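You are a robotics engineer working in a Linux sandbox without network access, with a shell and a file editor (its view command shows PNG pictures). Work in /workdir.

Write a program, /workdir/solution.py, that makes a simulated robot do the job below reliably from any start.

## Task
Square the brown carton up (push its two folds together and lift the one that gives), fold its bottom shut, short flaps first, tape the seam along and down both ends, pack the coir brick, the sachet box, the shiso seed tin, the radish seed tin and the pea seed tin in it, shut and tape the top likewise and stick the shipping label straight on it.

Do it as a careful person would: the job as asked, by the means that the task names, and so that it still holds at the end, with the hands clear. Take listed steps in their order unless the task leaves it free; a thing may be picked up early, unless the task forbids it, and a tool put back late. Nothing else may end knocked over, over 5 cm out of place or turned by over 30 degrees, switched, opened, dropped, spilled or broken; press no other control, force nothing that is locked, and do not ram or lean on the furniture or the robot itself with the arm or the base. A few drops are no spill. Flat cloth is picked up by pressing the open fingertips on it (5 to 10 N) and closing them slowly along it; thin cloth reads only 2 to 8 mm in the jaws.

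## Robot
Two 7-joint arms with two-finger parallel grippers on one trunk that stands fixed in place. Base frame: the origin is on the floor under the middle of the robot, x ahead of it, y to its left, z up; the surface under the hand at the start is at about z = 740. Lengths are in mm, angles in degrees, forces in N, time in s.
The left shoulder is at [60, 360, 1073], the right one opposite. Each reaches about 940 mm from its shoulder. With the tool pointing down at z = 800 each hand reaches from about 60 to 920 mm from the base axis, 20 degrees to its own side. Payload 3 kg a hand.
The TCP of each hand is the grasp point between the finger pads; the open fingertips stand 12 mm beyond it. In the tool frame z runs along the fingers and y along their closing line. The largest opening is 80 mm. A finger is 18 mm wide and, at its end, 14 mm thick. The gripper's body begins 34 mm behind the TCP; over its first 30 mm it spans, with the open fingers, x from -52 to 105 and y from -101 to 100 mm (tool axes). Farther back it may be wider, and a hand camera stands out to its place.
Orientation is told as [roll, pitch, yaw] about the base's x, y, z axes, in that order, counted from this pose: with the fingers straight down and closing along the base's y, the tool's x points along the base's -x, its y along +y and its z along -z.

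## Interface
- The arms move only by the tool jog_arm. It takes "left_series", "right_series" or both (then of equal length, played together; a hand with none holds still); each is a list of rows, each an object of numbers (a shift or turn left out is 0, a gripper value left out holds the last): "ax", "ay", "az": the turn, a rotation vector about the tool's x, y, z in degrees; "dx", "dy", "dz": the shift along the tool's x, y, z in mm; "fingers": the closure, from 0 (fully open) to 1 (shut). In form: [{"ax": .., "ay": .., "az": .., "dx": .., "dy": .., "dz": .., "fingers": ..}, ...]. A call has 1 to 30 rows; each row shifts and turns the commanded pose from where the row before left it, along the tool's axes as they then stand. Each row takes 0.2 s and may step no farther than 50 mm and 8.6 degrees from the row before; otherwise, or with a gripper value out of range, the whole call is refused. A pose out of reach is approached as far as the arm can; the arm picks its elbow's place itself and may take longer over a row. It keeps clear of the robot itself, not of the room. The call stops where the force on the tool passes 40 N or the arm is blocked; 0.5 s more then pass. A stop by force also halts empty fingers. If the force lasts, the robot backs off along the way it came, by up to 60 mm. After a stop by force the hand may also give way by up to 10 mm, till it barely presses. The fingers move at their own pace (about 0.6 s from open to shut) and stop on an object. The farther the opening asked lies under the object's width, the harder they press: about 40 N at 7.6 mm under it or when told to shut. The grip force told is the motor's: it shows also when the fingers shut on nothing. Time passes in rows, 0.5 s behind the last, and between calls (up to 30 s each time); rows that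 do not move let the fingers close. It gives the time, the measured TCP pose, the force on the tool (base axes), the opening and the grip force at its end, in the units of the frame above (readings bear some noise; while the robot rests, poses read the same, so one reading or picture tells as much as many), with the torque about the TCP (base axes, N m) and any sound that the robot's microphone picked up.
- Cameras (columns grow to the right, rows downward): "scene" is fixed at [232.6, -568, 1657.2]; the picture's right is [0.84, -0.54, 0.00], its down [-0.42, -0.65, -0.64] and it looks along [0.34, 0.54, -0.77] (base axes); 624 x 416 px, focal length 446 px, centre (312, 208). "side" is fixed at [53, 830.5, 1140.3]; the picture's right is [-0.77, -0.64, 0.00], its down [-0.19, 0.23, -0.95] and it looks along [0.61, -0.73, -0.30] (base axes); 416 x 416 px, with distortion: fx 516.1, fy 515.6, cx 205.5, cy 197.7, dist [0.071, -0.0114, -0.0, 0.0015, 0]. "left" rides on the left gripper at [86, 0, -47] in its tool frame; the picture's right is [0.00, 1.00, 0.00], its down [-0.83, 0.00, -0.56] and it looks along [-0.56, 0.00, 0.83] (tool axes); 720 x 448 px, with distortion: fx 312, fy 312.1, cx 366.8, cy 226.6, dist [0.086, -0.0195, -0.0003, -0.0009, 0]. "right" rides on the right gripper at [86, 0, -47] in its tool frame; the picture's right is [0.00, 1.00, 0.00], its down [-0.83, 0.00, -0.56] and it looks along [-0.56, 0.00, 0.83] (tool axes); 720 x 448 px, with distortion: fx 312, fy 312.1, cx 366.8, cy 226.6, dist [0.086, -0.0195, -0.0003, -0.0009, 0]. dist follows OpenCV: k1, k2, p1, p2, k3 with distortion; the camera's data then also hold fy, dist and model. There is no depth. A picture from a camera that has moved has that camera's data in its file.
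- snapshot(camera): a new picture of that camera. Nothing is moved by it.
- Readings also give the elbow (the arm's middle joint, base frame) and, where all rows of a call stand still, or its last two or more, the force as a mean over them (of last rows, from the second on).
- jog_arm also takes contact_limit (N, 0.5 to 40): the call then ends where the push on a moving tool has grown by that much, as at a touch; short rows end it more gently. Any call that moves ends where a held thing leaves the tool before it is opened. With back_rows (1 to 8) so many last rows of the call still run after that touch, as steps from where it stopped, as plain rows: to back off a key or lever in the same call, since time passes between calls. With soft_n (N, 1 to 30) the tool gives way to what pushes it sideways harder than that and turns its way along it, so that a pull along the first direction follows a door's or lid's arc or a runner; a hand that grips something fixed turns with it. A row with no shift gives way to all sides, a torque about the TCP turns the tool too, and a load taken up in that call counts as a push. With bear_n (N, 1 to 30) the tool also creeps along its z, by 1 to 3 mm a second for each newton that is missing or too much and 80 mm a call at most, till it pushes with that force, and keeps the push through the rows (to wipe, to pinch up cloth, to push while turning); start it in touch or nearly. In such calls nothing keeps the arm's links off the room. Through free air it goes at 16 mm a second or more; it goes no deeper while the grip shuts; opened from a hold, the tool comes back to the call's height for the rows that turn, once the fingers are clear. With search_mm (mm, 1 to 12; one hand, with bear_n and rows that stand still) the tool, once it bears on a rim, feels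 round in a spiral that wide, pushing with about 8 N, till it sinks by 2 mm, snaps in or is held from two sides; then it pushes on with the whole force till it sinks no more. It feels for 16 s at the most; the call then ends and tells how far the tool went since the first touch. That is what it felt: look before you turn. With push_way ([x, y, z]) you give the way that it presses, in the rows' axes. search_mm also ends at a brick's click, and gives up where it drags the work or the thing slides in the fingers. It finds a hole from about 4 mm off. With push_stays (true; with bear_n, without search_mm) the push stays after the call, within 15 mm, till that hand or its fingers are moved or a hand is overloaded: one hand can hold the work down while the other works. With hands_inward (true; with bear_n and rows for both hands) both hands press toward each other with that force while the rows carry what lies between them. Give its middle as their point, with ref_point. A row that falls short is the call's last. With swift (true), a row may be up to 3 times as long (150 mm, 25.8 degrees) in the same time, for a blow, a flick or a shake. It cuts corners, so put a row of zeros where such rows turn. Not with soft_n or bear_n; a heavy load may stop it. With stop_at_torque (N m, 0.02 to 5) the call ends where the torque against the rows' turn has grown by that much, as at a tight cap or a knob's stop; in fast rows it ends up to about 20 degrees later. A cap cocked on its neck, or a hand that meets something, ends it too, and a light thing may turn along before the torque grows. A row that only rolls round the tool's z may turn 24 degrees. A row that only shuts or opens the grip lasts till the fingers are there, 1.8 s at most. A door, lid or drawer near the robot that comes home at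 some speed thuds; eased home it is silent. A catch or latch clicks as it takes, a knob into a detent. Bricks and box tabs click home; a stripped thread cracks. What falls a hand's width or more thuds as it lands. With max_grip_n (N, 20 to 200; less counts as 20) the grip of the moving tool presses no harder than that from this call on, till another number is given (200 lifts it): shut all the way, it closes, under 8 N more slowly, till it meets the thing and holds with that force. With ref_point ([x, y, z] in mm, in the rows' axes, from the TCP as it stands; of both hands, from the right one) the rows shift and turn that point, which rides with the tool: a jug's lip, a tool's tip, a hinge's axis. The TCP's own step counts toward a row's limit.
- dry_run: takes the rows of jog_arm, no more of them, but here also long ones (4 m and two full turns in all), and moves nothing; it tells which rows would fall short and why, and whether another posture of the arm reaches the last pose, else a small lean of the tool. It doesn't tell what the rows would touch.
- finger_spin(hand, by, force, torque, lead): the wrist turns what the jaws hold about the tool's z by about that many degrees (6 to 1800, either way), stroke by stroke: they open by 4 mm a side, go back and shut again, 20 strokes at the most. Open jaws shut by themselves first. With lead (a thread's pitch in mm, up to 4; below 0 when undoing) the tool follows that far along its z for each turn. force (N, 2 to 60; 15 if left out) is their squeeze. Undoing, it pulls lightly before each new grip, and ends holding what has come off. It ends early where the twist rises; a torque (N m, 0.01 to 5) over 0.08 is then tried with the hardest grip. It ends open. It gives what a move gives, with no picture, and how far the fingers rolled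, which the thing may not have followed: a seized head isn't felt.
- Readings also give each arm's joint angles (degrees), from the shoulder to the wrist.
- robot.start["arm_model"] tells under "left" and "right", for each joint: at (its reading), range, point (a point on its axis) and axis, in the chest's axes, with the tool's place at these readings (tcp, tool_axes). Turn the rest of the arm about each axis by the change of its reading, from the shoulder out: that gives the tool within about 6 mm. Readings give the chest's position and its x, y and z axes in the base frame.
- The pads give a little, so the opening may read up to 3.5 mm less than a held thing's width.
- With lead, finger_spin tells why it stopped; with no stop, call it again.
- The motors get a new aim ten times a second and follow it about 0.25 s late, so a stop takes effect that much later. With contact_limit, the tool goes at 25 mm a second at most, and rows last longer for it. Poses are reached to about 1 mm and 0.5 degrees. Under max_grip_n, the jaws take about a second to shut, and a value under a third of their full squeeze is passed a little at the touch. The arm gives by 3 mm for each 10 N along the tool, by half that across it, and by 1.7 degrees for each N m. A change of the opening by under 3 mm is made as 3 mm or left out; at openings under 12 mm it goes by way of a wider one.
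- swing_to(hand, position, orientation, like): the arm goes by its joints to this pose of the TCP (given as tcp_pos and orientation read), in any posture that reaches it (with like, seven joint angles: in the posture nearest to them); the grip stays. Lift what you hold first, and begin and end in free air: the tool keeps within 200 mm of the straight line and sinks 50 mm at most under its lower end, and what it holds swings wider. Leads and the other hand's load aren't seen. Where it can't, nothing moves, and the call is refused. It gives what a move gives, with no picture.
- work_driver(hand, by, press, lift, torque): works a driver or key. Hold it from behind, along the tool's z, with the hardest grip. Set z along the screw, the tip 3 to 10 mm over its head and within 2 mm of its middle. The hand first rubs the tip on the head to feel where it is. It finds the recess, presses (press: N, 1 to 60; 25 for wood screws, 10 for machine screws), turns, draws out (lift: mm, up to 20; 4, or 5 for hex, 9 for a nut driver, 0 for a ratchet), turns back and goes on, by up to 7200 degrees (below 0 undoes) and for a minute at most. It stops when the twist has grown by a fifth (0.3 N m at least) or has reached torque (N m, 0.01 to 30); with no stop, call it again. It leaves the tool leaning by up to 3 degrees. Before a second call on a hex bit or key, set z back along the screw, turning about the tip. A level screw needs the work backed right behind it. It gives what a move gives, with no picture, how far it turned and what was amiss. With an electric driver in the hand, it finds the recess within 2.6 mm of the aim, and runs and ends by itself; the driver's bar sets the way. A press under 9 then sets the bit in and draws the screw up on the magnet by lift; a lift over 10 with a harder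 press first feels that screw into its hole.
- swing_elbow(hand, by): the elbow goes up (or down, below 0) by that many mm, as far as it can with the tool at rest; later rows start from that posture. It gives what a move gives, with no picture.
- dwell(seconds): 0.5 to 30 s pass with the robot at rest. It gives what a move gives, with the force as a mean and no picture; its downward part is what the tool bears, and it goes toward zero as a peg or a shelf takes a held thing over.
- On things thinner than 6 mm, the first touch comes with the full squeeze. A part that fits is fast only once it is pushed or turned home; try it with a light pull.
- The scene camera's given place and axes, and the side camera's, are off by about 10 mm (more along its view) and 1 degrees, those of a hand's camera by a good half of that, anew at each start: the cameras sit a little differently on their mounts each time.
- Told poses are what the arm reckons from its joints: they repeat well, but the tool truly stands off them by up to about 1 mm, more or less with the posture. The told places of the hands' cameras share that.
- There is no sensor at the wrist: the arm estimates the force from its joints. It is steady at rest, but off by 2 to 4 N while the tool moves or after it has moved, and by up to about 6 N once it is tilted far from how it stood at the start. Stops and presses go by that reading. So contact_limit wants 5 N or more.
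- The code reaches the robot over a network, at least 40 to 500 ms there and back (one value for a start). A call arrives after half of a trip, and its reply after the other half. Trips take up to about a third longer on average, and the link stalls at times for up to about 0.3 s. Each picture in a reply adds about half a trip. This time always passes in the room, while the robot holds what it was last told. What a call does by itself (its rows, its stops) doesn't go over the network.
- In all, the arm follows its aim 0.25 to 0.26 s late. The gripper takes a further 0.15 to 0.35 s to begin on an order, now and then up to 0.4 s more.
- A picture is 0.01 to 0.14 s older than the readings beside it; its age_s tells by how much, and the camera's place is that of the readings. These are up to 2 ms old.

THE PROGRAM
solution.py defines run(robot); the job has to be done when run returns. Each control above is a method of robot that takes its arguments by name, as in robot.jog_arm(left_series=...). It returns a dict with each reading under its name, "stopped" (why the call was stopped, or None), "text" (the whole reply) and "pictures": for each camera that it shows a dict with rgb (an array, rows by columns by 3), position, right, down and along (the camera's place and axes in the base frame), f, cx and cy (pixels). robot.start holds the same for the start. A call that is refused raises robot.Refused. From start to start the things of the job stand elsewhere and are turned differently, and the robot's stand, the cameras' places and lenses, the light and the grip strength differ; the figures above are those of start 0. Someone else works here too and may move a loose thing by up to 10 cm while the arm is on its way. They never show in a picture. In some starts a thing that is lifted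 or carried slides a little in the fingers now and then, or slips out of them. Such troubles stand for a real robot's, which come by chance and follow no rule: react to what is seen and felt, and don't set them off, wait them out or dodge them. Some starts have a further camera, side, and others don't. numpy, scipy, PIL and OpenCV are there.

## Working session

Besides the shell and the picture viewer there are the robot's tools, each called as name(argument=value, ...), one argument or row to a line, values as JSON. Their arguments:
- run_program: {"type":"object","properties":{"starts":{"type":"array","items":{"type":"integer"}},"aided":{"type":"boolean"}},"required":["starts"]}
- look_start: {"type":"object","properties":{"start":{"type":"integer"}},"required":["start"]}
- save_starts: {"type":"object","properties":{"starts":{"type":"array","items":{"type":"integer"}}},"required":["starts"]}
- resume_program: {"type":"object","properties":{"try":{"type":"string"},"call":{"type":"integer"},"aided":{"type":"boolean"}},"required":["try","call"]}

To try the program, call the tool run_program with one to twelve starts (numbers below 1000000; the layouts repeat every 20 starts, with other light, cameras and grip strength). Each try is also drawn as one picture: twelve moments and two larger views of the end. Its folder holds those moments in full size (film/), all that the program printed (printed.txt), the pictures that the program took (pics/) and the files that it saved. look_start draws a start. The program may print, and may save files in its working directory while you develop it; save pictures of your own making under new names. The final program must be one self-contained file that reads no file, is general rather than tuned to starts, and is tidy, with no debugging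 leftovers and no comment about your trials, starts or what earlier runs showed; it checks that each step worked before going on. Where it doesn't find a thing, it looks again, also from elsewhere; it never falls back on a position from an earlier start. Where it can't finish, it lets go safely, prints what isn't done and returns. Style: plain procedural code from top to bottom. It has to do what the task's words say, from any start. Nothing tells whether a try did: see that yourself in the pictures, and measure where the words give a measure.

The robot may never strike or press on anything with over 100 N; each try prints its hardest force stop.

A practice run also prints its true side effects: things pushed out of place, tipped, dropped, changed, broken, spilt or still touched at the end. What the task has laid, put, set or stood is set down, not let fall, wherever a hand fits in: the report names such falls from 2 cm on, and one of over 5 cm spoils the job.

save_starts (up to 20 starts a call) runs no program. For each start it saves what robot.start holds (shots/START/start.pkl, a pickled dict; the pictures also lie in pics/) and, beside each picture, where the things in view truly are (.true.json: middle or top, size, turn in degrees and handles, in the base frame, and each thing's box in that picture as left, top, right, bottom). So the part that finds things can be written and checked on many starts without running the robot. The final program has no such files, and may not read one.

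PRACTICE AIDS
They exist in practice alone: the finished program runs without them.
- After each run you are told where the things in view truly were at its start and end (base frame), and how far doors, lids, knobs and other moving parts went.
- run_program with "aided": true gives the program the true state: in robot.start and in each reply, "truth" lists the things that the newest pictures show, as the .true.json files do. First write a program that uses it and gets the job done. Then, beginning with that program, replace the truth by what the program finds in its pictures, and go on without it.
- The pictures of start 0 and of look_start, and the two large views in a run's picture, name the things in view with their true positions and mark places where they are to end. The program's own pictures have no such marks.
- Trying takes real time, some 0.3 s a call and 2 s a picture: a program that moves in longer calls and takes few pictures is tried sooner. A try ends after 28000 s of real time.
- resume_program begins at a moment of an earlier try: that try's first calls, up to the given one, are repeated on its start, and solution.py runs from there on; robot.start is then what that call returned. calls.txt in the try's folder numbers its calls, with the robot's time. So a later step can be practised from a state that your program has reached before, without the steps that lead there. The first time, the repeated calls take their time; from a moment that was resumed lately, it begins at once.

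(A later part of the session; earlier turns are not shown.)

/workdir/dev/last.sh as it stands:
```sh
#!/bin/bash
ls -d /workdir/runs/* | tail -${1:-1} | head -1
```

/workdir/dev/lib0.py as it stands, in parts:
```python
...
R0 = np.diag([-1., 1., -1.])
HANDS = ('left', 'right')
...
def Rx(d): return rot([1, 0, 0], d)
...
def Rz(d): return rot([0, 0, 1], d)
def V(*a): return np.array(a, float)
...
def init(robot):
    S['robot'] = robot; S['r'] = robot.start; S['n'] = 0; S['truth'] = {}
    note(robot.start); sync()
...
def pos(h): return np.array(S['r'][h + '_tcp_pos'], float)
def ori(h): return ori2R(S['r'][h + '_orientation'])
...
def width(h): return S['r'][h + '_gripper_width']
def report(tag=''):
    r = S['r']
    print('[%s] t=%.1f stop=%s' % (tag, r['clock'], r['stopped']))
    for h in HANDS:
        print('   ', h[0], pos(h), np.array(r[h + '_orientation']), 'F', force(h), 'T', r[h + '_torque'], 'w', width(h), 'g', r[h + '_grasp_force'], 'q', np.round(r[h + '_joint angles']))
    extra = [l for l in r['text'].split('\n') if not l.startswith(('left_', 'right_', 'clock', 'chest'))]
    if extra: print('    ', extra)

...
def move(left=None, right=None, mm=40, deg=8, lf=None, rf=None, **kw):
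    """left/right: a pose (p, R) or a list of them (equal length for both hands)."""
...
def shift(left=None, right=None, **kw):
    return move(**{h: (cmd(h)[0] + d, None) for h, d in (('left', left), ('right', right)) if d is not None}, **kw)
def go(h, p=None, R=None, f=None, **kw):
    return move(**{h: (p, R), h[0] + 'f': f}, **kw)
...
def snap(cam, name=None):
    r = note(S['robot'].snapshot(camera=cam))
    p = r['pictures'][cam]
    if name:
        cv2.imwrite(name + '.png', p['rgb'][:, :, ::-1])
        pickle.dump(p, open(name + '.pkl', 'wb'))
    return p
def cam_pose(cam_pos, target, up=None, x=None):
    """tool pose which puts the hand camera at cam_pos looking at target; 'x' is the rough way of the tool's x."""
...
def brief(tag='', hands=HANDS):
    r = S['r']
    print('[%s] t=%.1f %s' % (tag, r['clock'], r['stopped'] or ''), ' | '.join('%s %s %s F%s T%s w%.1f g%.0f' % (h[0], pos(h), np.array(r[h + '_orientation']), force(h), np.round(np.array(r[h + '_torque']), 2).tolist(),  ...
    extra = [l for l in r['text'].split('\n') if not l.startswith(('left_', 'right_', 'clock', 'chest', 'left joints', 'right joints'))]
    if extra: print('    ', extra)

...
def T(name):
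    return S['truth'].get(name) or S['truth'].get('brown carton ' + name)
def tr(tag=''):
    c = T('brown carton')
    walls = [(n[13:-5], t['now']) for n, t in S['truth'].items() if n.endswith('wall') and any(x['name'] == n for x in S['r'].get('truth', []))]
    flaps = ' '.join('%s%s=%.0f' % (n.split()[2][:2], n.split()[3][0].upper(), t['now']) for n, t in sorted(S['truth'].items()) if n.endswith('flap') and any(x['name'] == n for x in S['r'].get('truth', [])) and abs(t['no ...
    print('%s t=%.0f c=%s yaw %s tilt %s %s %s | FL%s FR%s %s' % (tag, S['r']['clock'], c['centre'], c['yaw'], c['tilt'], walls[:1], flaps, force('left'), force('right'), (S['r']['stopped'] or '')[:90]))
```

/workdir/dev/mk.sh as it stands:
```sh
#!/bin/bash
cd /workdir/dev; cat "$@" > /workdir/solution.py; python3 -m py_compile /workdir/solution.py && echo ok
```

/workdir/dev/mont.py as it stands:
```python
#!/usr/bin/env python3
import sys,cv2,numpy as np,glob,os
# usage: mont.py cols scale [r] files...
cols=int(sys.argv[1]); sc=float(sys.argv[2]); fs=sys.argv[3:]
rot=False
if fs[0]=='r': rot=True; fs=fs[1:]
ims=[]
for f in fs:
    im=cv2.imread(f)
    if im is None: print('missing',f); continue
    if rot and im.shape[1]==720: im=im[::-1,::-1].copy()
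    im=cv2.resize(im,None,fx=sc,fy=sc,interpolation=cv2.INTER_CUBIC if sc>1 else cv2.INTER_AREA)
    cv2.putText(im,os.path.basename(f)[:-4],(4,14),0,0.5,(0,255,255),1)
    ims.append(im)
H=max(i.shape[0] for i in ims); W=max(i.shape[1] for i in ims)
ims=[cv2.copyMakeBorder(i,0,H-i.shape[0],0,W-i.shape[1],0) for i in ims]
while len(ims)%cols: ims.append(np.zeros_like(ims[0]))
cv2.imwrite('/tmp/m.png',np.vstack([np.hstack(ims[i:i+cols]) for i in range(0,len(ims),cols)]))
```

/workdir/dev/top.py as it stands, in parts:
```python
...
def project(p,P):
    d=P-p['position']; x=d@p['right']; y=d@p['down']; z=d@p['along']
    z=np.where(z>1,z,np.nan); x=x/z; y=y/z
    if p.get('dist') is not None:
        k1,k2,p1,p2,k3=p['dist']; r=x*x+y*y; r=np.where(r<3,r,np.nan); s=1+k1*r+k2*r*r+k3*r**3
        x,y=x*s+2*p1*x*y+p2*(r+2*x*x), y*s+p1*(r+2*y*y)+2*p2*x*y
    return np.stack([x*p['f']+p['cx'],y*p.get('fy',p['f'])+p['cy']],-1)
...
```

run_program(
  starts=[12],
  aided=true,
)

```text
start 12: the program ran to its end; ended at 58 s after 62 calls; force stops 0; side effects: none; picture: runs/006_start12/film.png
truly, at the start (base frame, mm): brown carton middle [537.0, -24.0, 742.0], turned -80.0 degrees; coir brick middle [643.0, 392.0, 763.0], turned -36.0 degrees; brown carton inside top [493.0, -31.0, 818.0], turned -80.0 degrees; sachet box middle [555.0, 283.0, 761.0], turned -43.0 degrees; shiso seed tin middle [615.0, 207.0, 766.0], turned -47.0 degrees; radish seed tin middle [673.0, 279.0, 766.0], turned -37.0 degrees; pea seed tin middle [730.0, 351.0, 766.0], turned -27.0 degrees; shipping label middle [622.0, -550.0, 815.0], turned -90.0 degrees; picking board middle [635.0, 309.0, 743.0], turned -39.0 degrees; brown carton back wall middle [563.0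, -171.0, 751.0], turned to 178.0 degrees (shut 90.0, open 0.0); brown carton back top flap middle [650.0, -156.0, 751.0], turned to 0.0 degrees (shut 90.0, open 0.0); brown carton right wall middle [569.0, -206.0, 744.0], turned to 2.0 degrees (shut 90.0, open 0.0); brown carton front top flap middle [624.0, -8.0, 742.0], turned to 0.0 degrees (shut 90.0, open 0.0); brown carton back bottom flap middle [475.0, -186.0, 751.0], turned to 0.0 degrees (shut 90.0, open 0.0); brown carton left wall middle [531.0, 11.0, 748.0], turned to 2.0 degrees (shut 90.0, open 0.0); brown carton left top flap middle [614.0, 26.0, 748.0], turned to 0.0 degrees (shut 90.0, open 0.0)
truly, at the end (base frame, mm): brown carton middle [525.0, 20.0, 742.0], turned -83.0 degrees; coir brick middle [643.0, 392.0, 763.0], turned -36.0 degrees; brown carton inside top [480.0, 15.0, 818.0], turned -83.0 degrees; sachet box middle [555.0, 283.0, 761.0], turned -43.0 degrees; shiso seed tin middle [615.0, 207.0, 766.0], turned -47.0 degrees; radish seed tin middle [673.0, 279.0, 766.0], turned -37.0 degrees; pea seed tin middle [730.0, 351.0, 766.0], turned -27.0 degrees; shipping label middle [622.0, -550.0, 815.0], turned -90.0 degrees; brown carton left wall middle [520.0, 55.0, 748.0], turned to 2.0 degrees (shut 90.0, open 0.0); red tape gun middle [591.0, -386.0, 769.0], turned 9.0 degrees; brown carton left bottom flap middle [436.0, 44.0, 748.0], turned to 0.0 degrees (shut 90.0, open 0.0); brown carton left top flap middle [604.0, 66.0, 748.0], turned to 0.1 degrees (shut 90.0, open 0.0); brown carton right wall middle [548.0, -164.0, 744.0], turned to 2.0 degrees (shut 90.0, open 0.0); brown carton front bottom flap middle [436.0, 9.0, 742.0], turned to 0.1 degrees (shut 90.0, open 0.0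); brown carton front top flap middle [613.0, 31.0, 742.0], turned to 0.1 degrees (shut 90.0, open 0.0); brown carton back wall middle [543.0, -129.0, 751.0], turned to 178.0 degrees (shut 90.0, open 0.0)
truly, parts that move: brown carton back wall turns from 90 (shut) to 0 (open) degrees: 178 at the start, 168 to 178 on the way, 178 at the end; brown carton back top flap turns from 90 (shut) to 0 (open) degrees: 0 at the start, 0 to 0 on the way, 0 at the end; brown carton right wall turns from 90 (shut) to 0 (open) degrees: 2 at the start, 2 to 12 on the way, 2 at the end; brown carton front top flap turns from 90 (shut) to 0 (open) degrees: 0 at the start, 0 to 0.1 on the way, 0.1 at the end; brown carton back bottom flap turns from 90 (shut) to 0 (open) degrees: 0 at the start, 0 to 0 on the way, 0 at the end; brown carton left wall turns from 90 (shut) to 0 (open) degrees: 2 at the start, 2 to 12 on the way, 2 at the end; brown carton left top flap turns from 90 (shut) to 0 (open) degrees: 0 at the start, 0 to 0.1 on the way, 0.1 at the end; brown carton left bottom flap turns from 90 (shut) to 0 (open) degrees: 0 at the start, 0 to 0 on the way, 0 at the end
```

```bash
cd /workdir/dev; cut -c1-200 $(./last.sh)/log.txt
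```

```text
[down] t=3.8  l [514.2 103.5 754.1] [  0.   0. -80.] F[0.5 0.5 0.8] T[-0.02, -0.06, -0.06] w48.0 g0 | r [ 584.2 -293.4  755. ] [  0.   -0.2 -79.9] F[ 0.1 -0.9 -0.1] T[0.2, 0.01, -0.16] w48.0 g0
pushed t=9 c=[536.0, -22.0, 742.0] yaw -80.0 tilt 0 [('back', 178.0)]  | FL[-5.  21.8  5.6] FR[  4.6 -23.3  -0.6] 
lift left t=10 c=[536.0, -22.0, 745.0] yaw -80.0 tilt 1 [('back', 176.6)]  | FL[-5.8 19.4 -2.6] FR[  4.1 -23.1  -1.2] 
lift left t=11 c=[536.0, -22.0, 749.0] yaw -80.0 tilt 4 [('back', 174.4)]  | FL[-3.4 21.  -0.9] FR[  3.7 -23.2  -1.2] 
lift left t=12 c=[536.0, -22.0, 753.0] yaw -80.0 tilt 6 [('back', 172.2)]  | FL[-3.1 20.3 -1. ] FR[  4.3 -22.5  -1.9] 
lift left t=14 c=[536.0, -22.0, 757.0] yaw -80.0 tilt 8 [('back', 170.0)]  | FL[-2.8 19.1  1.1] FR[  4.  -21.9  -2.2] 
lift left t=15 c=[537.0, -22.0, 761.0] yaw -80.0 tilt 10 [('back', 168.0)]  | FL[-3.7 17.8  0.1] FR[  3.8 -20.5  -2. ] 
[end] t=14.8  l [517.7  93.6 792.7] [ -0.3   0.8 -80. ] F[-3.7 17.8  0.1] T[0.29, -0.12, -0.19] w48.0 g0 | r [ 582.3 -284.8  753.9] [  0.   -0.5 -80.2] F[  3.8 -20.5  -2. ] T[0.28, -0.03, 0.13] w48.0 
low t=17 c=[536.0, -22.0, 742.0] yaw -80.0 tilt 0 [('back', 177.9)]  | FL[-4.4 23.1  3.4] FR[  3.6 -21.6  -0.5] 
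out t=19 c=[536.0, -22.0, 742.0] yaw -80.0 tilt 0 [('back', 178.0)]  | FL[-0.2 -0.5 -2. ] FR[ 0.   0.4 -0.5] 
[down] t=22.0  l [513.1 105.7 755.4] [ -0.2 -20.1 -80.2] F[ 0.9 -0.8 -2.2] T[-0.07, 0.05, -0.05] w48.0 g0 | r [ 583.1 -292.3  754.4] [ -0.1 -15.2 -80. ] F[-3.9  2.2  7. ] T[-0.02, 0.2, 0.19] w48.0 g0
pushed t=28 c=[536.0, -17.0, 742.0] yaw -80.0 tilt 0 [('back', 178.0)]  | FL[-3.3 16.8  8.1] FR[  4.3 -21.2   2.5] 
lift right t=29 c=[536.0, -17.0, 744.0] yaw -80.0 tilt 1 [('back', 178.0)]  | FL[-2.2 14.1  7.6] FR[  4.3 -18.4  -0.1] 
lift right t=30 c=[535.0, -16.0, 746.0] yaw -80.0 tilt 2 [('back', 178.0)]  | FL[-2.  14.3  8. ] FR[  4.6 -16.3  -0.2] 
lift right t=31 c=[536.0, -15.0, 749.0] yaw -80.0 tilt 4 [('back', 178.0)]  | FL[-2.9 14.8  9.5] FR[  2.7 -14.8  -0.7] 
lift right t=32 c=[536.0, -15.0, 751.0] yaw -80.0 tilt 5 [('back', 178.0)]  | FL[-2.4 14.5  8.6] FR[  4.2 -13.4  -1.9] 
lift right t=34 c=[536.0, -15.0, 754.0] yaw -80.0 tilt 6 [('back', 178.0)]  | FL[-2.3 14.2  8.8] FR[  2.3 -11.   -0.4] 
[end] t=33.7  l [518.5  91.5 759.9] [ -0.1 -19.6 -79.8] F[-2.3 14.2  8.8] T[0.02, 0.14, -0.28] w48.0 g0 | r [ 580.3 -276.5  794.8] [ -0.1 -15.3 -80.2] F[  2.3 -11.   -0.4] T[-0.03, 0.07, -0.34] w48.0 
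low t=36 c=[535.0, -16.0, 742.0] yaw -80.0 tilt 0 [('back', 178.0)]  | FL[-2.3 13.9  9.5] FR[  4.  -18.1   0.3] 
out t=38 c=[535.0, -13.0, 742.0] yaw -80.0 tilt 0 [('back', 178.0)]  | FL[-0.6 -0.5 -0.5] FR[ 0.3 -0.1 -0.3] 
[down] t=40.8  l [512.9 115.8 755.8] [ -0.2 -20.  -79.9] F[ 0.4 -0.1 -0.6] T[-0.01, -0.07, 0.01] w48.0 g0 | r [ 582.4 -282.1  755. ] [ -0.1 -15.2 -80. ] F[0.9 0.5 0.5] T[0.12, 0.15, -0.03] w48.0 g0
pushed t=46 c=[535.0, -8.0, 742.0] yaw -80.0 tilt 0 [('back', 178.0)]  | FL[-3.1 16.9 10.2] FR[  4.9 -21.    2.2] 
lift left t=48 c=[532.0, 3.0, 742.0] yaw -80.0 tilt 0 [('back', 178.0)]  | FL[-0.3 -1.5  0.1] FR[ 0.5 -0.4  0.1] 
lift left t=49 c=[532.0, 3.0, 742.0] yaw -80.0 tilt 0 [('back', 178.0)]  | FL[-0.2 -0.9 -1.5] FR[ 0.6 -0.1  0.4] 
lift left t=50 c=[532.0, 3.0, 742.0] yaw -80.0 tilt 0 [('back', 178.0)]  | FL[ 1.1 -1.1 -1.8] FR[ 0.4 -0.2  0.3] 
lift left t=51 c=[532.0, 3.0, 742.0] yaw -80.0 tilt 0 [('back', 178.0)]  | FL[-0.3 -2.   0.2] FR[ 0.3 -0.3  0.1] 
lift left t=52 c=[532.0, 3.0, 742.0] yaw -80.0 tilt 0 [('back', 178.0)]  | FL[-1.4 -1.3 -0.1] FR[ 0.5 -0.3  0.1] 
[end] t=52.4  l [516.6  95.1 796.1] [ -0.2 -20.  -79.9] F[-1.4 -1.3 -0.1] T[0.0, 0.05, -0.08] w48.0 g0 | r [ 578.9 -261.4  755.4] [  0.  -15.2 -80. ] F[ 0.5 -0.3  0.1] T[0.24, 0.02, -0.06] w48.0 g0
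low t=54 c=[532.0, 3.0, 742.0] yaw -80.0 tilt 0 [('back', 178.0)]  | FL[-3.6  2.8 13.9] FR[ 0.6 -0.4  0.2] 
out t=57 c=[525.0, 20.0, 742.0] yaw -83.0 tilt 0 [('back', 178.0)]  | FL[ 1.8 -4.9  8.4] FR[ 0.7  1.8 -0.6] 
```

```bash
cd /workdir/dev; python3 -c "
import cv2,numpy as np
def c(f,x0,y0,w,h,s=4):
    im=cv2.imread(f)[y0:y0+h,x0:x0+w]; return cv2.resize(im,(600,600),interpolation=cv2.INTER_CUBIC)
a=[c('../runs/003_start12/a30.png',280,130,160,160),c('../runs/003_start12/side1.png',100,110,150,150),c('../shots/0/pics/000_side.png',20,0,200,200),
c('../shots/6/pics/000_scene.png',100,0,260,260),c('../shots/10/pics/000_scene.png',320,0,240,240),c('../shots/18/pics/000_scene.png',40,0,260,260)]
cv2.imwrite('/tmp/m.png',np.vstack([np.hstack(a[:3]),np.hstack(a[3:])]))
"
```

```text
(no output)
```

View /tmp/m.png

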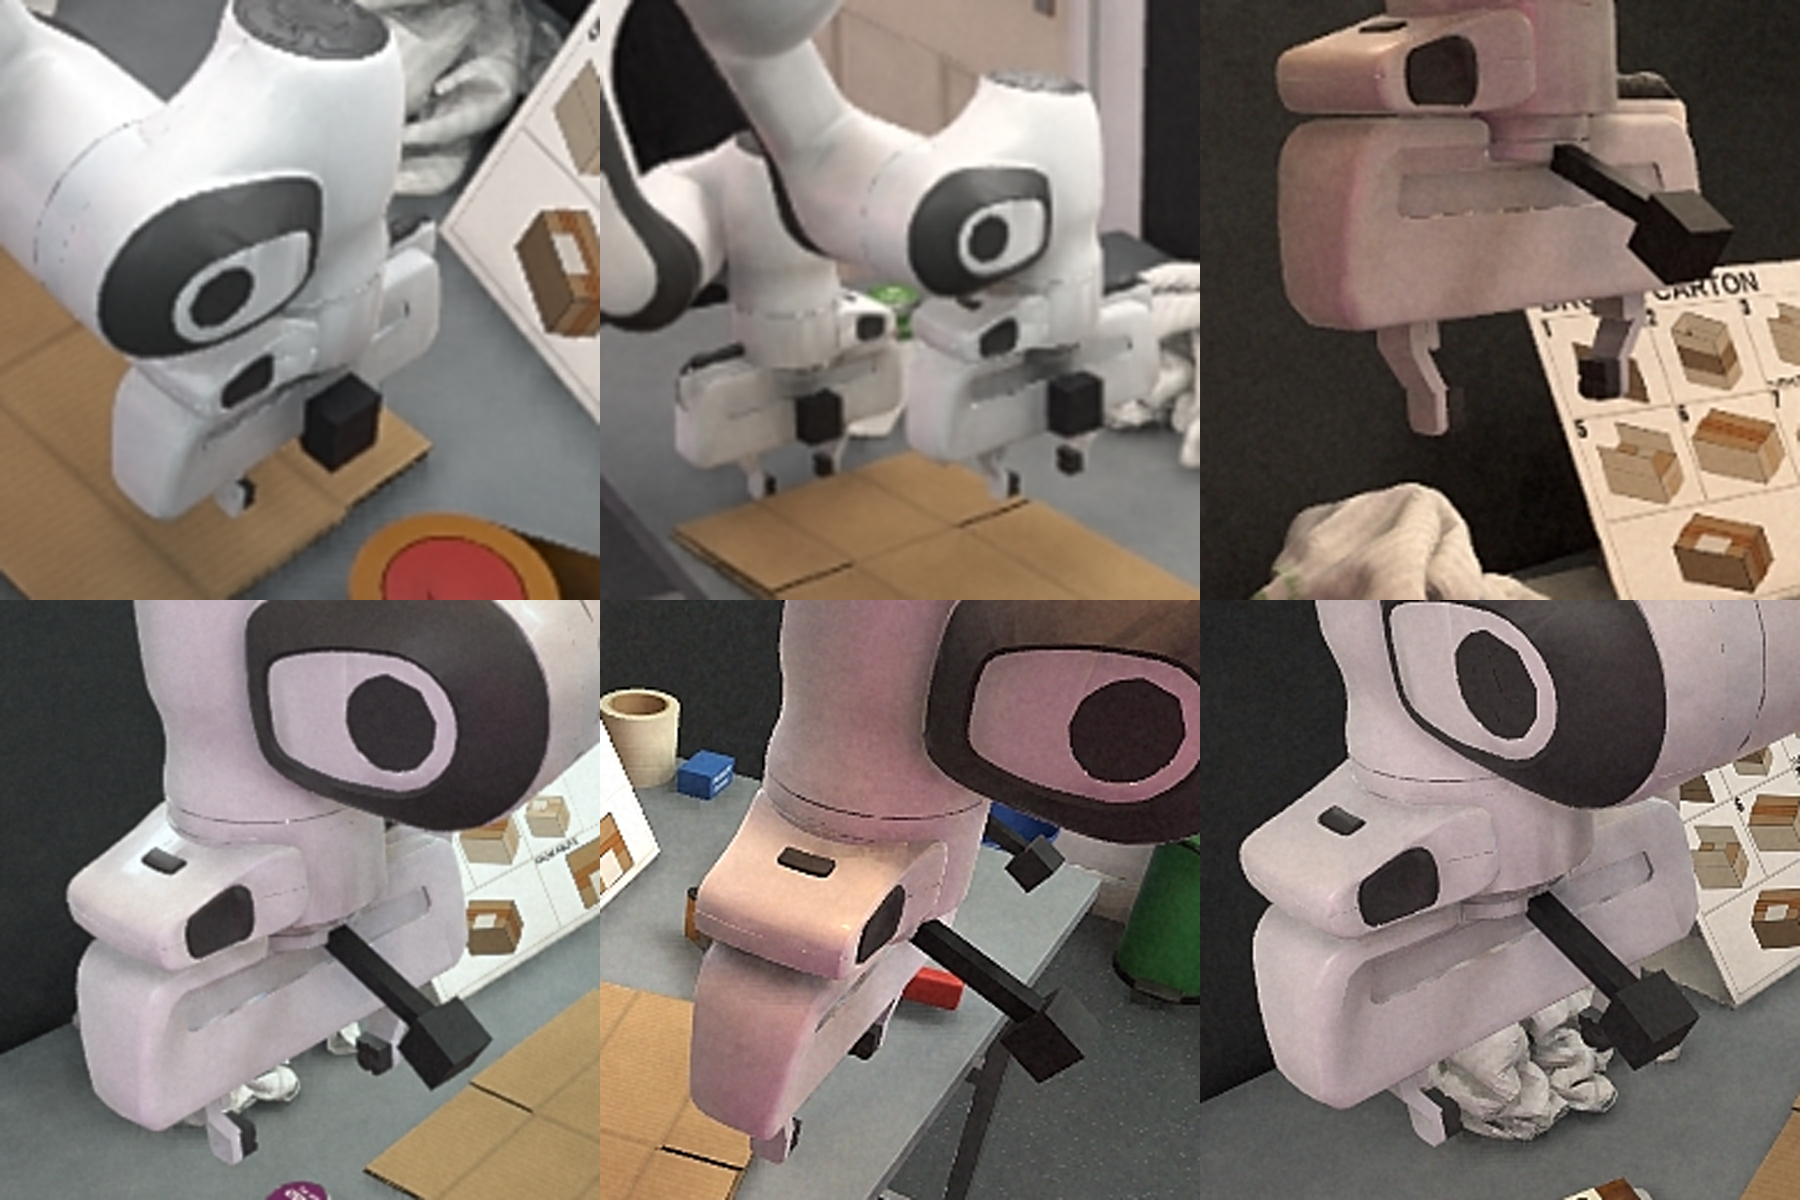

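```bash
cd /workdir/dev; cat > e4.py <<'EOF'
def run(robot):
    init(robot)
    P = V(480, 150, 1000)
    move(left=(P, R0), right=cam_pose(P + V(0, -330, 50), P + V(0, 0, 50), x=[0, 0, 1]), lf=0.5); report()
    snap('right', 'h0'); pickle.dump((pos('left'), ori('left')), open('h0p.pkl', 'wb'))
    go('left', P, Rz(-90) @ R0); snap('right', 'h1'); pickle.dump((pos('left'), ori('left')), open('h1p.pkl', 'wb'))
    go('left', P, Rz(0) @ R0)
    go('left', P, Rz(90) @ R0, f=1); snap('right', 'h2'); pickle.dump((pos('left'), ori('left')), open('h2p.pkl', 'wb'))
    report()
EOF
./mk.sh lib0.py e4.py
```

```text
ok
```

run_program(
  starts=[12],
)

```text
start 12: the program ran to its end; ended at 14 s after 7 calls; force stops 0; side effects: none; picture: runs/007_start12/film.png
truly, at the start (base frame, mm): brown carton middle [537.0, -24.0, 742.0], turned -80.0 degrees; coir brick middle [643.0, 392.0, 763.0], turned -36.0 degrees; brown carton inside top [493.0, -31.0, 818.0], turned -80.0 degrees; sachet box middle [555.0, 283.0, 761.0], turned -43.0 degrees; shiso seed tin middle [615.0, 207.0, 766.0], turned -47.0 degrees; radish seed tin middle [673.0, 279.0, 766.0], turned -37.0 degrees; pea seed tin middle [730.0, 351.0, 766.0], turned -27.0 degrees; shipping label middle [622.0, -550.0, 815.0], turned -90.0 degrees; picking board middle [635.0, 309.0, 743.0], turned -39.0 degrees; brown carton back wall middle [563.0, -171.0, 751.0], turned to 178.0 degrees (shut 90.0, open 0.0); brown carton back top flap middle [650.0, -156.0, 751.0], turned to 0.0 degrees (shut 90.0, open 0.0); brown carton right wall middle [569.0, -206.0, 744.0], turned to 2.0 degrees (shut 90.0, open 0.0); brown carton front top flap middle [624.0, -8.0, 742.0], turned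 to 0.0 degrees (shut 90.0, open 0.0); brown carton back bottom flap middle [475.0, -186.0, 751.0], turned to 0.0 degrees (shut 90.0, open 0.0); brown carton left wall middle [531.0, 11.0, 748.0], turned to 2.0 degrees (shut 90.0, open 0.0); brown carton left top flap middle [614.0, 26.0, 748.0], turned to 0.0 degrees (shut 90.0, open 0.0)
truly, at the end (base frame, mm): brown carton middle [537.0, -24.0, 742.0], turned -80.0 degrees; coir brick middle [643.0, 392.0, 763.0], turned -36.0 degrees; brown carton inside top [493.0, -31.0, 818.0], turned -80.0 degrees; sachet box middle [555.0, 283.0, 761.0], turned -43.0 degrees; shiso seed tin middle [615.0, 207.0, 766.0], turned -47.0 degrees; radish seed tin middle [673.0, 279.0, 766.0], turned -37.0 degrees; pea seed tin middle [730.0, 351.0, 766.0], turned -27.0 degrees; shipping label middle [622.0, -550.0, 815.0], turned -90.0 degrees; brown carton front bottom flap middle [449.0, -39.0, 742.0], turned to 0.0 degrees (shut 90.0, open 0.0); brown carton back bottom flap middle [475.0, -186.0, 751.0], turned to 0.0 degrees (shut 90.0, open 0.0); brown carton left bottom flap middle [447.0, -4.0, 748.0], turned to 0.0 degrees (shut 90.0, open 0.0); brown carton back wall middle [563.0, -171.0, 751.0], turned to 178.0 degrees (shut 90.0, open 0.0); brown carton left wall middle [531.0, 11.0, 748.0], turned to 2.0 degrees (shut 90.0, open 0.0); brown carton right bottom flap middle [485.0, -220.0, 744.0], turned to -0.0 degrees (shut 90.0, open 0.0); brown carton right wall middle [569.0, -206.0, 744.0], turned to 2.0 degrees (shut 90.0, open 0.0); brown carton left top flap middle [614.0, 26.0, 748.0], turned to 0.0 degrees (shut 90.0, open 0.0)
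truly, parts that move: brown carton back wall turns from 90 (shut) to 0 (open) degrees: 178 at the start, 178 to 178 on the way, 178 at the end; brown carton back top flap turns from 90 (shut) to 0 (open) degrees: 0 at the start, 0 to 0 on the way, 0 at the end; brown carton right wall turns from 90 (shut) to 0 (open) degrees: 2 at the start, 2 to 2 on the way, 2 at the end; brown carton front top flap turns from 90 (shut) to 0 (open) degrees: 0 at the start, 0 to 0 on the way, 0 at the end; brown carton back bottom flap turns from 90 (shut) to 0 (open) degrees: 0 at the start, 0 to 0 on the way, 0 at the end; brown carton left wall turns from 90 (shut) to 0 (open) degrees: 2 at the start, 2 to 2 on the way, 2 at the end; brown carton left top flap turns from 90 (shut) to 0 (open) degrees: 0 at the start, 0 to 0 on the way, 0 at the end; brown carton front bottom flap turns from 90 (shut) to 0 (open) degrees: 0 at the start, 0 to 0 on the way, 0 at the end
```

```bash
cd /workdir/dev; cut -c1-200 $(./last.sh)/log.txt; cat > v1.py <<'EOF'
import sys,pickle,numpy as np,cv2
from top import project
R=sys.argv[1]
ims=[]
for n,ax,off in (('h0',0,0),('h1',1,-40),('h2',1,0)):
    p=pickle.load(open(f'{R}/{n}.pkl','rb')); P,Rm=pickle.load(open(f'{R}/{n}p.pkl','rb'))
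    res=0.4
    Z,A=np.meshgrid(np.arange(-260,30,res),np.arange(-130,130,res),indexing='ij')
    L=np.zeros(Z.shape+(3,)); L[...,2]=Z; L[...,ax]=A; L[...,1-ax]=off
    uv=np.nan_to_num(project(p,P+L@Rm.T),nan=-9).astype(np.float32)
    im=cv2.remap(p['rgb'],uv[...,0],uv[...,1],cv2.INTER_CUBIC)[:,:,::-1].copy()
    im=np.clip(im*1.5,0,255).astype(np.uint8)
    for a in range(-120,130,20):
        x=int((a+130)/res); cv2.line(im,(x,0),(x,999),(0,160,0),1); cv2.putText(im,str(a),(x,12),0,.35,(0,255,255))
    for z in range(-260,30,20):
        y=int((z+260)/res); cv2.line(im,(0,y),(999,y),(0,160,0),1); cv2.putText(im,str(z),(0,y),0,.35,(0,255,255))
    ims.append(im)
cv2.imwrite('/tmp/m.png',np.hstack(ims))
EOF
python3 v1.py $(./last.sh)
```

```text
[] t=4.2 stop=None
    l [ 479.   150.1 1000.6] [0.1 0.  0. ] F [ 0.   0.8 -2. ] T [-0.2, 0.03, -0.04] w 40.0 g 0.0 q [ 12.  -8.  14. 139.   3.  49.  25.]
    r [ 480.   -92.8 1005.1] [-179.7   55.5   90. ] F [-0.1 -1.3 -3.4] T [0.39, -0.54, 0.4] w 80.0 g 0.0 q [ -4.  29.  10. 137. 103. 117.  15.]
     ["left joints allow a turn about the tool's z of: [230.0, -90.0]", "right joints allow a turn about the tool's z of: [100.0, -220.0]"]
[] t=13.7 stop=None
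    l [ 479.5  150.5 1000.2] [ 0.1 -0.3 89.9] F [ 0.6 -0.6 -1.3] T [0.02, 0.07, -0.03] w 0.0 g 23.1 q [  5.  -8.  21. 139.   4.  49. 114.]
    r [ 480.   -92.9 1005.2] [-179.8   55.6   90. ] F [ 0.2 -1.1 -4.1] T [0.43, -0.5, 0.37] w 80.0 g 0.0 q [ -4.  29.  10. 137. 103. 117.  15.]
     ["left joints allow a turn about the tool's z of: [320.0, 0.0]"]
```

View /tmp/m.png

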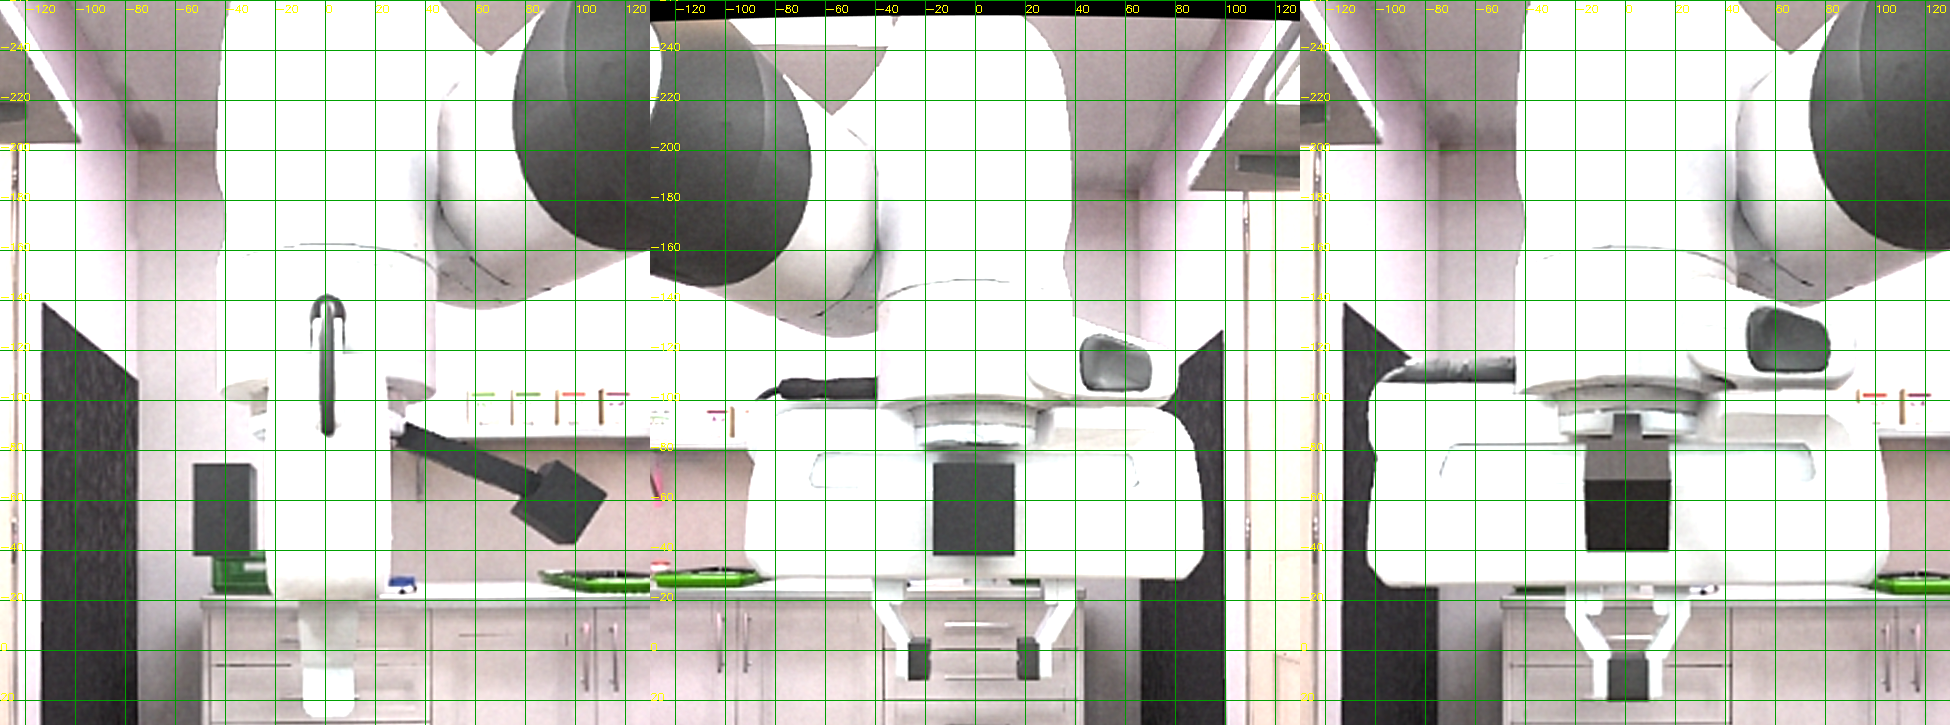

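```bash
cd /workdir/dev; cat > e5.py <<'EOF'
def run(robot):
    init(robot)
    c = T('brown carton')
    C = Rz(c['yaw'] + 90); o = V(c['centre'][0], c['centre'][1], 740)
    W = lambda x, y, z: o + C @ V(x, y, z)
    RL = C @ Rz(-90) @ R0; RR = C @ Rx(-3) @ Rz(90) @ R0
    move(left=(W(0, 130, 160), RL), right=(W(0, -274, 160), RR), lf=0.4, rf=0.4); report()
    move(left=(W(0, 130, 14), RL), right=(W(0, -274, 15), RR), mm=25); brief('down')
    snap('scene')
    move(left=(W(0, 114, 14), RL), right=(W(0, -263, 15), RR), mm=3); tr('pushed')
    last = 0
    for th, sq in ((5, 5), (12, 4), (20, 2), (30, 0), (40, 0), (50, 0)):
        pts = [(W(0, -110 + 220 * np.cos(np.radians(a)) + 9 - sq, 220 * np.sin(np.radians(a)) + 14 - a / 5), RL) for a in np.linspace(last, th, 4)[1:]]
        last = th
        move(left=pts, mm=6); tr('th %d' % th)
    snap('side', 'side1'); snap('right', 'r1'); snap('left', 'l1'); snap('scene', 'a0')
    for k in range(6):
        shift(right=C @ V(0, -4, 0)); tr('back')
    for k in range(4):
        shift(left=C @ V(0, 10, 0)); tr('back')
    robot.dwell(seconds=10); snap('scene', 'b2'); tr()
EOF
./mk.sh lib0.py e5.py
```

```text
ok
```

run_program(
  starts=[12],
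  aided=true,
)

```text
start 12: the program ran to its end; ended at 39 s after 26 calls; force stops 1, the hardest at 40 N; side effects: none; picture: runs/008_start12/film.png
truly, at the start (base frame, mm): brown carton middle [537.0, -24.0, 742.0], turned -80.0 degrees; coir brick middle [643.0, 392.0, 763.0], turned -36.0 degrees; brown carton inside top [493.0, -31.0, 818.0], turned -80.0 degrees; sachet box middle [555.0, 283.0, 761.0], turned -43.0 degrees; shiso seed tin middle [615.0, 207.0, 766.0], turned -47.0 degrees; radish seed tin middle [673.0, 279.0, 766.0], turned -37.0 degrees; pea seed tin middle [730.0, 351.0, 766.0], turned -27.0 degrees; shipping label middle [622.0, -550.0, 815.0], turned -90.0 degrees; picking board middle [635.0, 309.0, 743.0], turned -39.0 degrees; brown carton back wall middle [563.0, -171.0, 751.0], turned to 178.0 degrees (shut 90.0, open 0.0); brown carton back top flap middle [650.0, -156.0, 751.0], turned to 0.0 degrees (shut 90.0, open 0.0); brown carton right wall middle [569.0, -206.0, 744.0], turned to 2.0 degrees (shut 90.0, open 0.0); brown carton front top flap middle [624.0, -8.0, 742.0], turned to 0.0 degrees (shut 90.0, open 0.0); brown carton back bottom flap middle [475.0, -186.0, 751.0], turned to 0.0 degrees (shut 90.0, open 0.0); brown carton left wall middle [531.0, 11.0, 748.0], turned to 2.0 degrees (shut 90.0, open 0.0); brown carton left top flap middle [614.0, 26.0, 748.0], turned to 0.0 degrees (shut 90.0, open 0.0)
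truly, at the end (base frame, mm): brown carton middle [542.0, -44.0, 742.0], turned -80.0 degrees; coir brick middle [643.0, 392.0, 763.0], turned -36.0 degrees; brown carton inside top [498.0, -51.0, 818.0], turned -80.0 degrees; sachet box middle [555.0, 283.0, 761.0], turned -43.0 degrees; shipping label middle [622.0, -550.0, 815.0], turned -90.0 degrees; red tape gun middle [592.0, -393.0, 769.0], turned 10.0 degrees; brown carton right wall middle [573.0, -225.0, 760.0], turned to 14.0 degrees (shut 90.0, open 0.0); brown carton right bottom flap middle [489.0, -239.0, 760.0], turned to 0.0 degrees (shut 90.0, open 0.0); brown carton right top flap middle [656.0, -210.0, 760.0], turned to 0.2 degrees (shut 90.0, open 0.0); brown carton back wall middle [566.0, -187.0, 782.0], turned to 166.0 degrees (shut 90.0, open 0.0); brown carton back bottom flap middle [479.0, -202.0, 782.0], turned to 0.0 degrees (shut 90.0, open 0.0); brown carton back top flap middle [654.0, -173.0, 782.0], turned to 0.0 degrees (shut 90.0, open 0.0); brown carton left wall middle [536.0, -7.0, 764.0], turned to 14.0 degrees (shut 90.0, open 0.0); brown carton left bottom flap middle [452.0, -21.0, 764.0], turned to 0.3 degrees (shut 90.0, open 0.0); brown carton left top flap middle [620.0, 7.0, 764.0], turned to 0.3 degrees (shut 90.0, open 0.0); brown carton front bottom flap middle [455.0, -59.0, 742.0], turned to 0.0 degrees (shut 90.0, open 0.0)
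truly, parts that move: brown carton back wall turns from 90 (shut) to 0 (open) degrees: 178 at the start, 134 to 178 on the way, 166 at the end; brown carton back top flap turns from 90 (shut) to 0 (open) degrees: 0 at the start, 0 to 0 on the way, 0 at the end; brown carton right wall turns from 90 (shut) to 0 (open) degrees: 2 at the start, 2 to 46 on the way, 14 at the end; brown carton front top flap turns from 90 (shut) to 0 (open) degrees: 0 at the start, 0 to 0 on the way, 0 at the end; brown carton back bottom flap turns from 90 (shut) to 0 (open) degrees: 0 at the start, 0 to 0 on the way, 0 at the end; brown carton left wall turns from 90 (shut) to 0 (open) degrees: 2 at the start, 2 to 46 on the way, 14 at the end; brown carton left top flap turns from 90 (shut) to 0 (open) degrees: 0 at the start, 0 to 0.3 on the way, 0.3 at the end; brown carton left bottom flap turns from 90 (shut) to 0 (open) degrees: 0 at the start, 0 to 0.3 on the way, 0.3 at the end
```

```bash
cd /workdir/dev; R=$(./last.sh); cut -c1-200 $R/log.txt;  ./mont.py 3 1 r $R/side1.png $R/a0.png $R/b2.png
```

```text
[] t=3.3 stop=None
    l [514.4 103.8 900.7] [  0.2   0.  -80.2] F [ 0.8 -1.  -0.4] T [0.13, 0.07, -0.15] w 48.0 g 0.0 q [ 13.  11.  16. 133.  -5.  36. -47.]
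    r [ 584.6 -294.5  900.1] [ 0.   2.9 99.9] F [ 1.1  1.5 -0.3] T [-0.07, 0.1, 0.08] w 48.0 g 0.0 q [  5.  12.   2. 132.  -6.  37. -88.]
     ["left joints allow a turn about the tool's z of: [200.0, -170.0]", "right joints allow a turn about the tool's z of: [210.0, -130.0]"]
[down] t=5.3  l [514.8 104.2 754.4] [  0.    0.1 -80. ] F[ 0.  -1.6 -2.1] T[0.23, 0.01, -0.08] w48.0 g0 | r [ 583.9 -293.9  755.7] [ 0.   2.9 99.9] F[-0.4  0.   0.5] T[0.15, -0.05, 0.01] w48.0 g0
pushed t=7 c=[537.0, -24.0, 742.0] yaw -80.0 tilt 0 [('back', 178.0)]  | FL[-2.4 10.3  1.8] FR[  2.5 -13.1  -0.2] 
th 5 t=9 c=[537.0, -24.0, 753.0] yaw -80.0 tilt 3 [('back', 178.0)]  | FL[-2.  12.9 -0.8] FR[  2.7 -13.2  -0.9] 
th 12 t=11 c=[538.0, -26.0, 771.0] yaw -80.0 tilt 7 [('back', 178.0)]  | FL[-3.1 13.3 -1.1] FR[  3.1 -14.1  -1.9] 
th 20 t=13 c=[538.0, -28.0, 777.0] yaw -80.0 tilt 19 [('back', 159.7)]  | FL[-1.2 12.1  0.5] FR[  3.7 -11.6  -1.8] 
th 30 t=15 c=[539.0, -35.0, 794.0] yaw -80.0 tilt 28 [('back', 149.9)]  | FL[-2.9 12.6  2.9] FR[  4.1 -11.4  -1.6] 
th 40 t=17 c=[541.0, -45.0, 810.0] yaw -80.0 tilt 38 [('back', 139.7)]  | FL[-5.6 15.3 10.4] FR[  3.5 -13.   -1.5] 
th 50 t=20 c=[544.0, -55.0, 822.0] yaw -81.0 tilt 46 [('back', 134.0)]  | FL[-0.7  1.3  0.6] FR[ 0.7 -1.3 -1.3] stopped in row 9 (left hand): the force on the tool passed its limit at 40 N (the readin
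back t=21 c=[544.0, -58.0, 824.0] yaw -80.0 tilt 45 [('back', 137.0)]  | FL[-0.3  0.6 -0.1] FR[-0.4 -1.3 -0.2] 
back t=22 c=[545.0, -60.0, 826.0] yaw -81.0 tilt 43 [('back', 140.6)]  | FL[-0.4  0.9 -0.1] FR[-0.3 -1.6 -0.5] 
back t=22 c=[545.0, -62.0, 828.0] yaw -80.0 tilt 41 [('back', 143.8)]  | FL[-0.1  0.1 -0.3] FR[ 0.3 -1.  -0.6] 
back t=23 c=[546.0, -64.0, 831.0] yaw -80.0 tilt 39 [('back', 147.9)]  | FL[ 0.  -0.3 -0.5] FR[ 0.1 -1.   0. ] 
back t=24 c=[546.0, -66.0, 833.0] yaw -80.0 tilt 38 [('back', 151.1)]  | FL[ 0.  -0.8 -0.7] FR[-0.7  1.2  1.3] 
back t=25 c=[542.0, -44.0, 742.0] yaw -80.0 tilt 0 [('back', 166.0)]  | FL[ 0.1 -1.2 -0.6] FR[-0.2  1.3  0.6] 
back t=26 c=[542.0, -44.0, 742.0] yaw -80.0 tilt 0 [('back', 166.0)]  | FL[-0.4 -0.7 -0.2] FR[-0.2  0.8  0.1] 
back t=26 c=[542.0, -44.0, 742.0] yaw -80.0 tilt 0 [('back', 166.0)]  | FL[-0.7 -0.4 -1.7] FR[-0.3  0.7  0. ] 
back t=27 c=[542.0, -44.0, 742.0] yaw -80.0 tilt 0 [('back', 166.0)]  | FL[ 0.2  0.  -2. ] FR[-0.5  0.6 -0.4] 
back t=28 c=[542.0, -44.0, 742.0] yaw -80.0 tilt 0 [('back', 166.0)]  | FL[ 0.6 -2.1 -1.7] FR[-0.4  0.6 -0.2] 
 t=28 c=[542.0, -44.0, 742.0] yaw -80.0 tilt 0 [('back', 166.0)]  | FL[ 0.6 -2.1 -1.7] FR[-0.4  0.6 -0.2] 
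```

View /tmp/m.png

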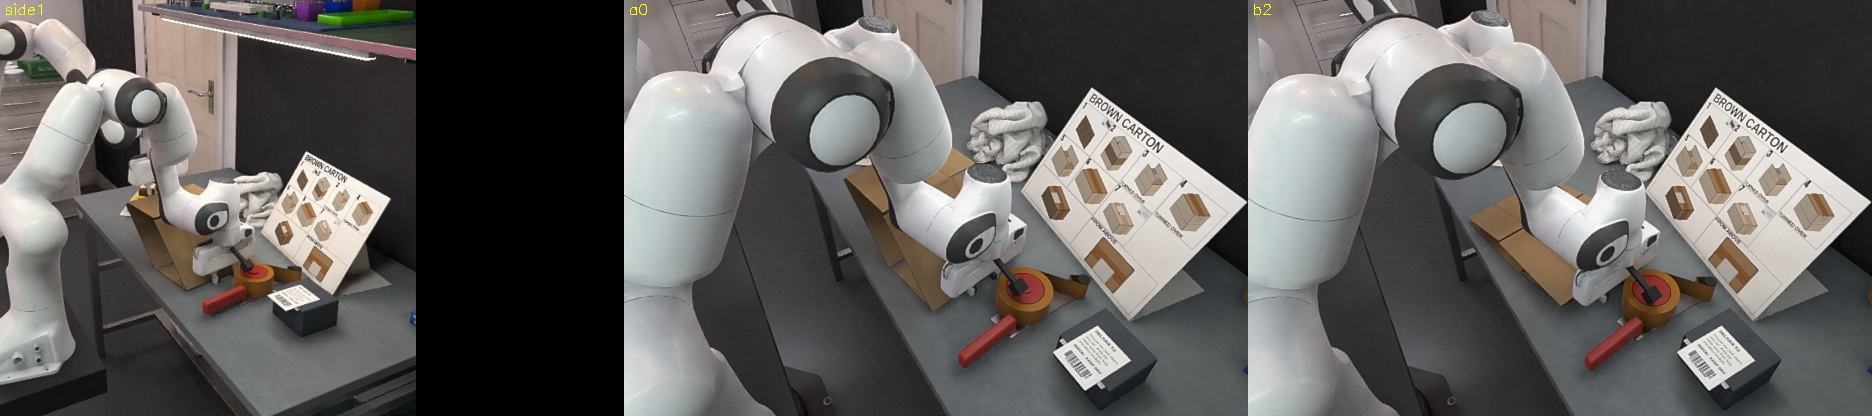

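```bash
cd /workdir/dev; python3 - <<'EOF'
s=open('lib0.py').read()
s=s.replace("""    p = r['pictures'][cam]
""","""    p = r['pictures'][cam]
    if cam in HANDS: p['tool'] = (pos(cam), ori(cam)); p['hand'] = cam; p['width'] = width(cam)
    p['truth'] = r.get('truth')
""")
open('lib0.py','w').write(s)
EOF
cat > e6.py <<'EOF'
def run(robot):
    init(robot)
    tl, trr = V(540, 330, 760), V(560, -290, 770)
    views = [((-120, 0, 300), 0), ((-10, 110, 280), -70), ((-190, 40, 240), -15), ((-10, -110, 280), 70), ((30, 0, 300), 0)]
    for k, (d, yaw) in enumerate(views):
        x = Rz(yaw) @ V(-1, 0, 0)
        move(left=cam_pose(tl + d, tl, x=x), right=cam_pose(trr + d, trr, x=x)); report()
        snap('left', 'cl%d' % k); snap('right', 'cr%d' % k)
EOF
./mk.sh lib0.py e6.py
```

```text
ok
```

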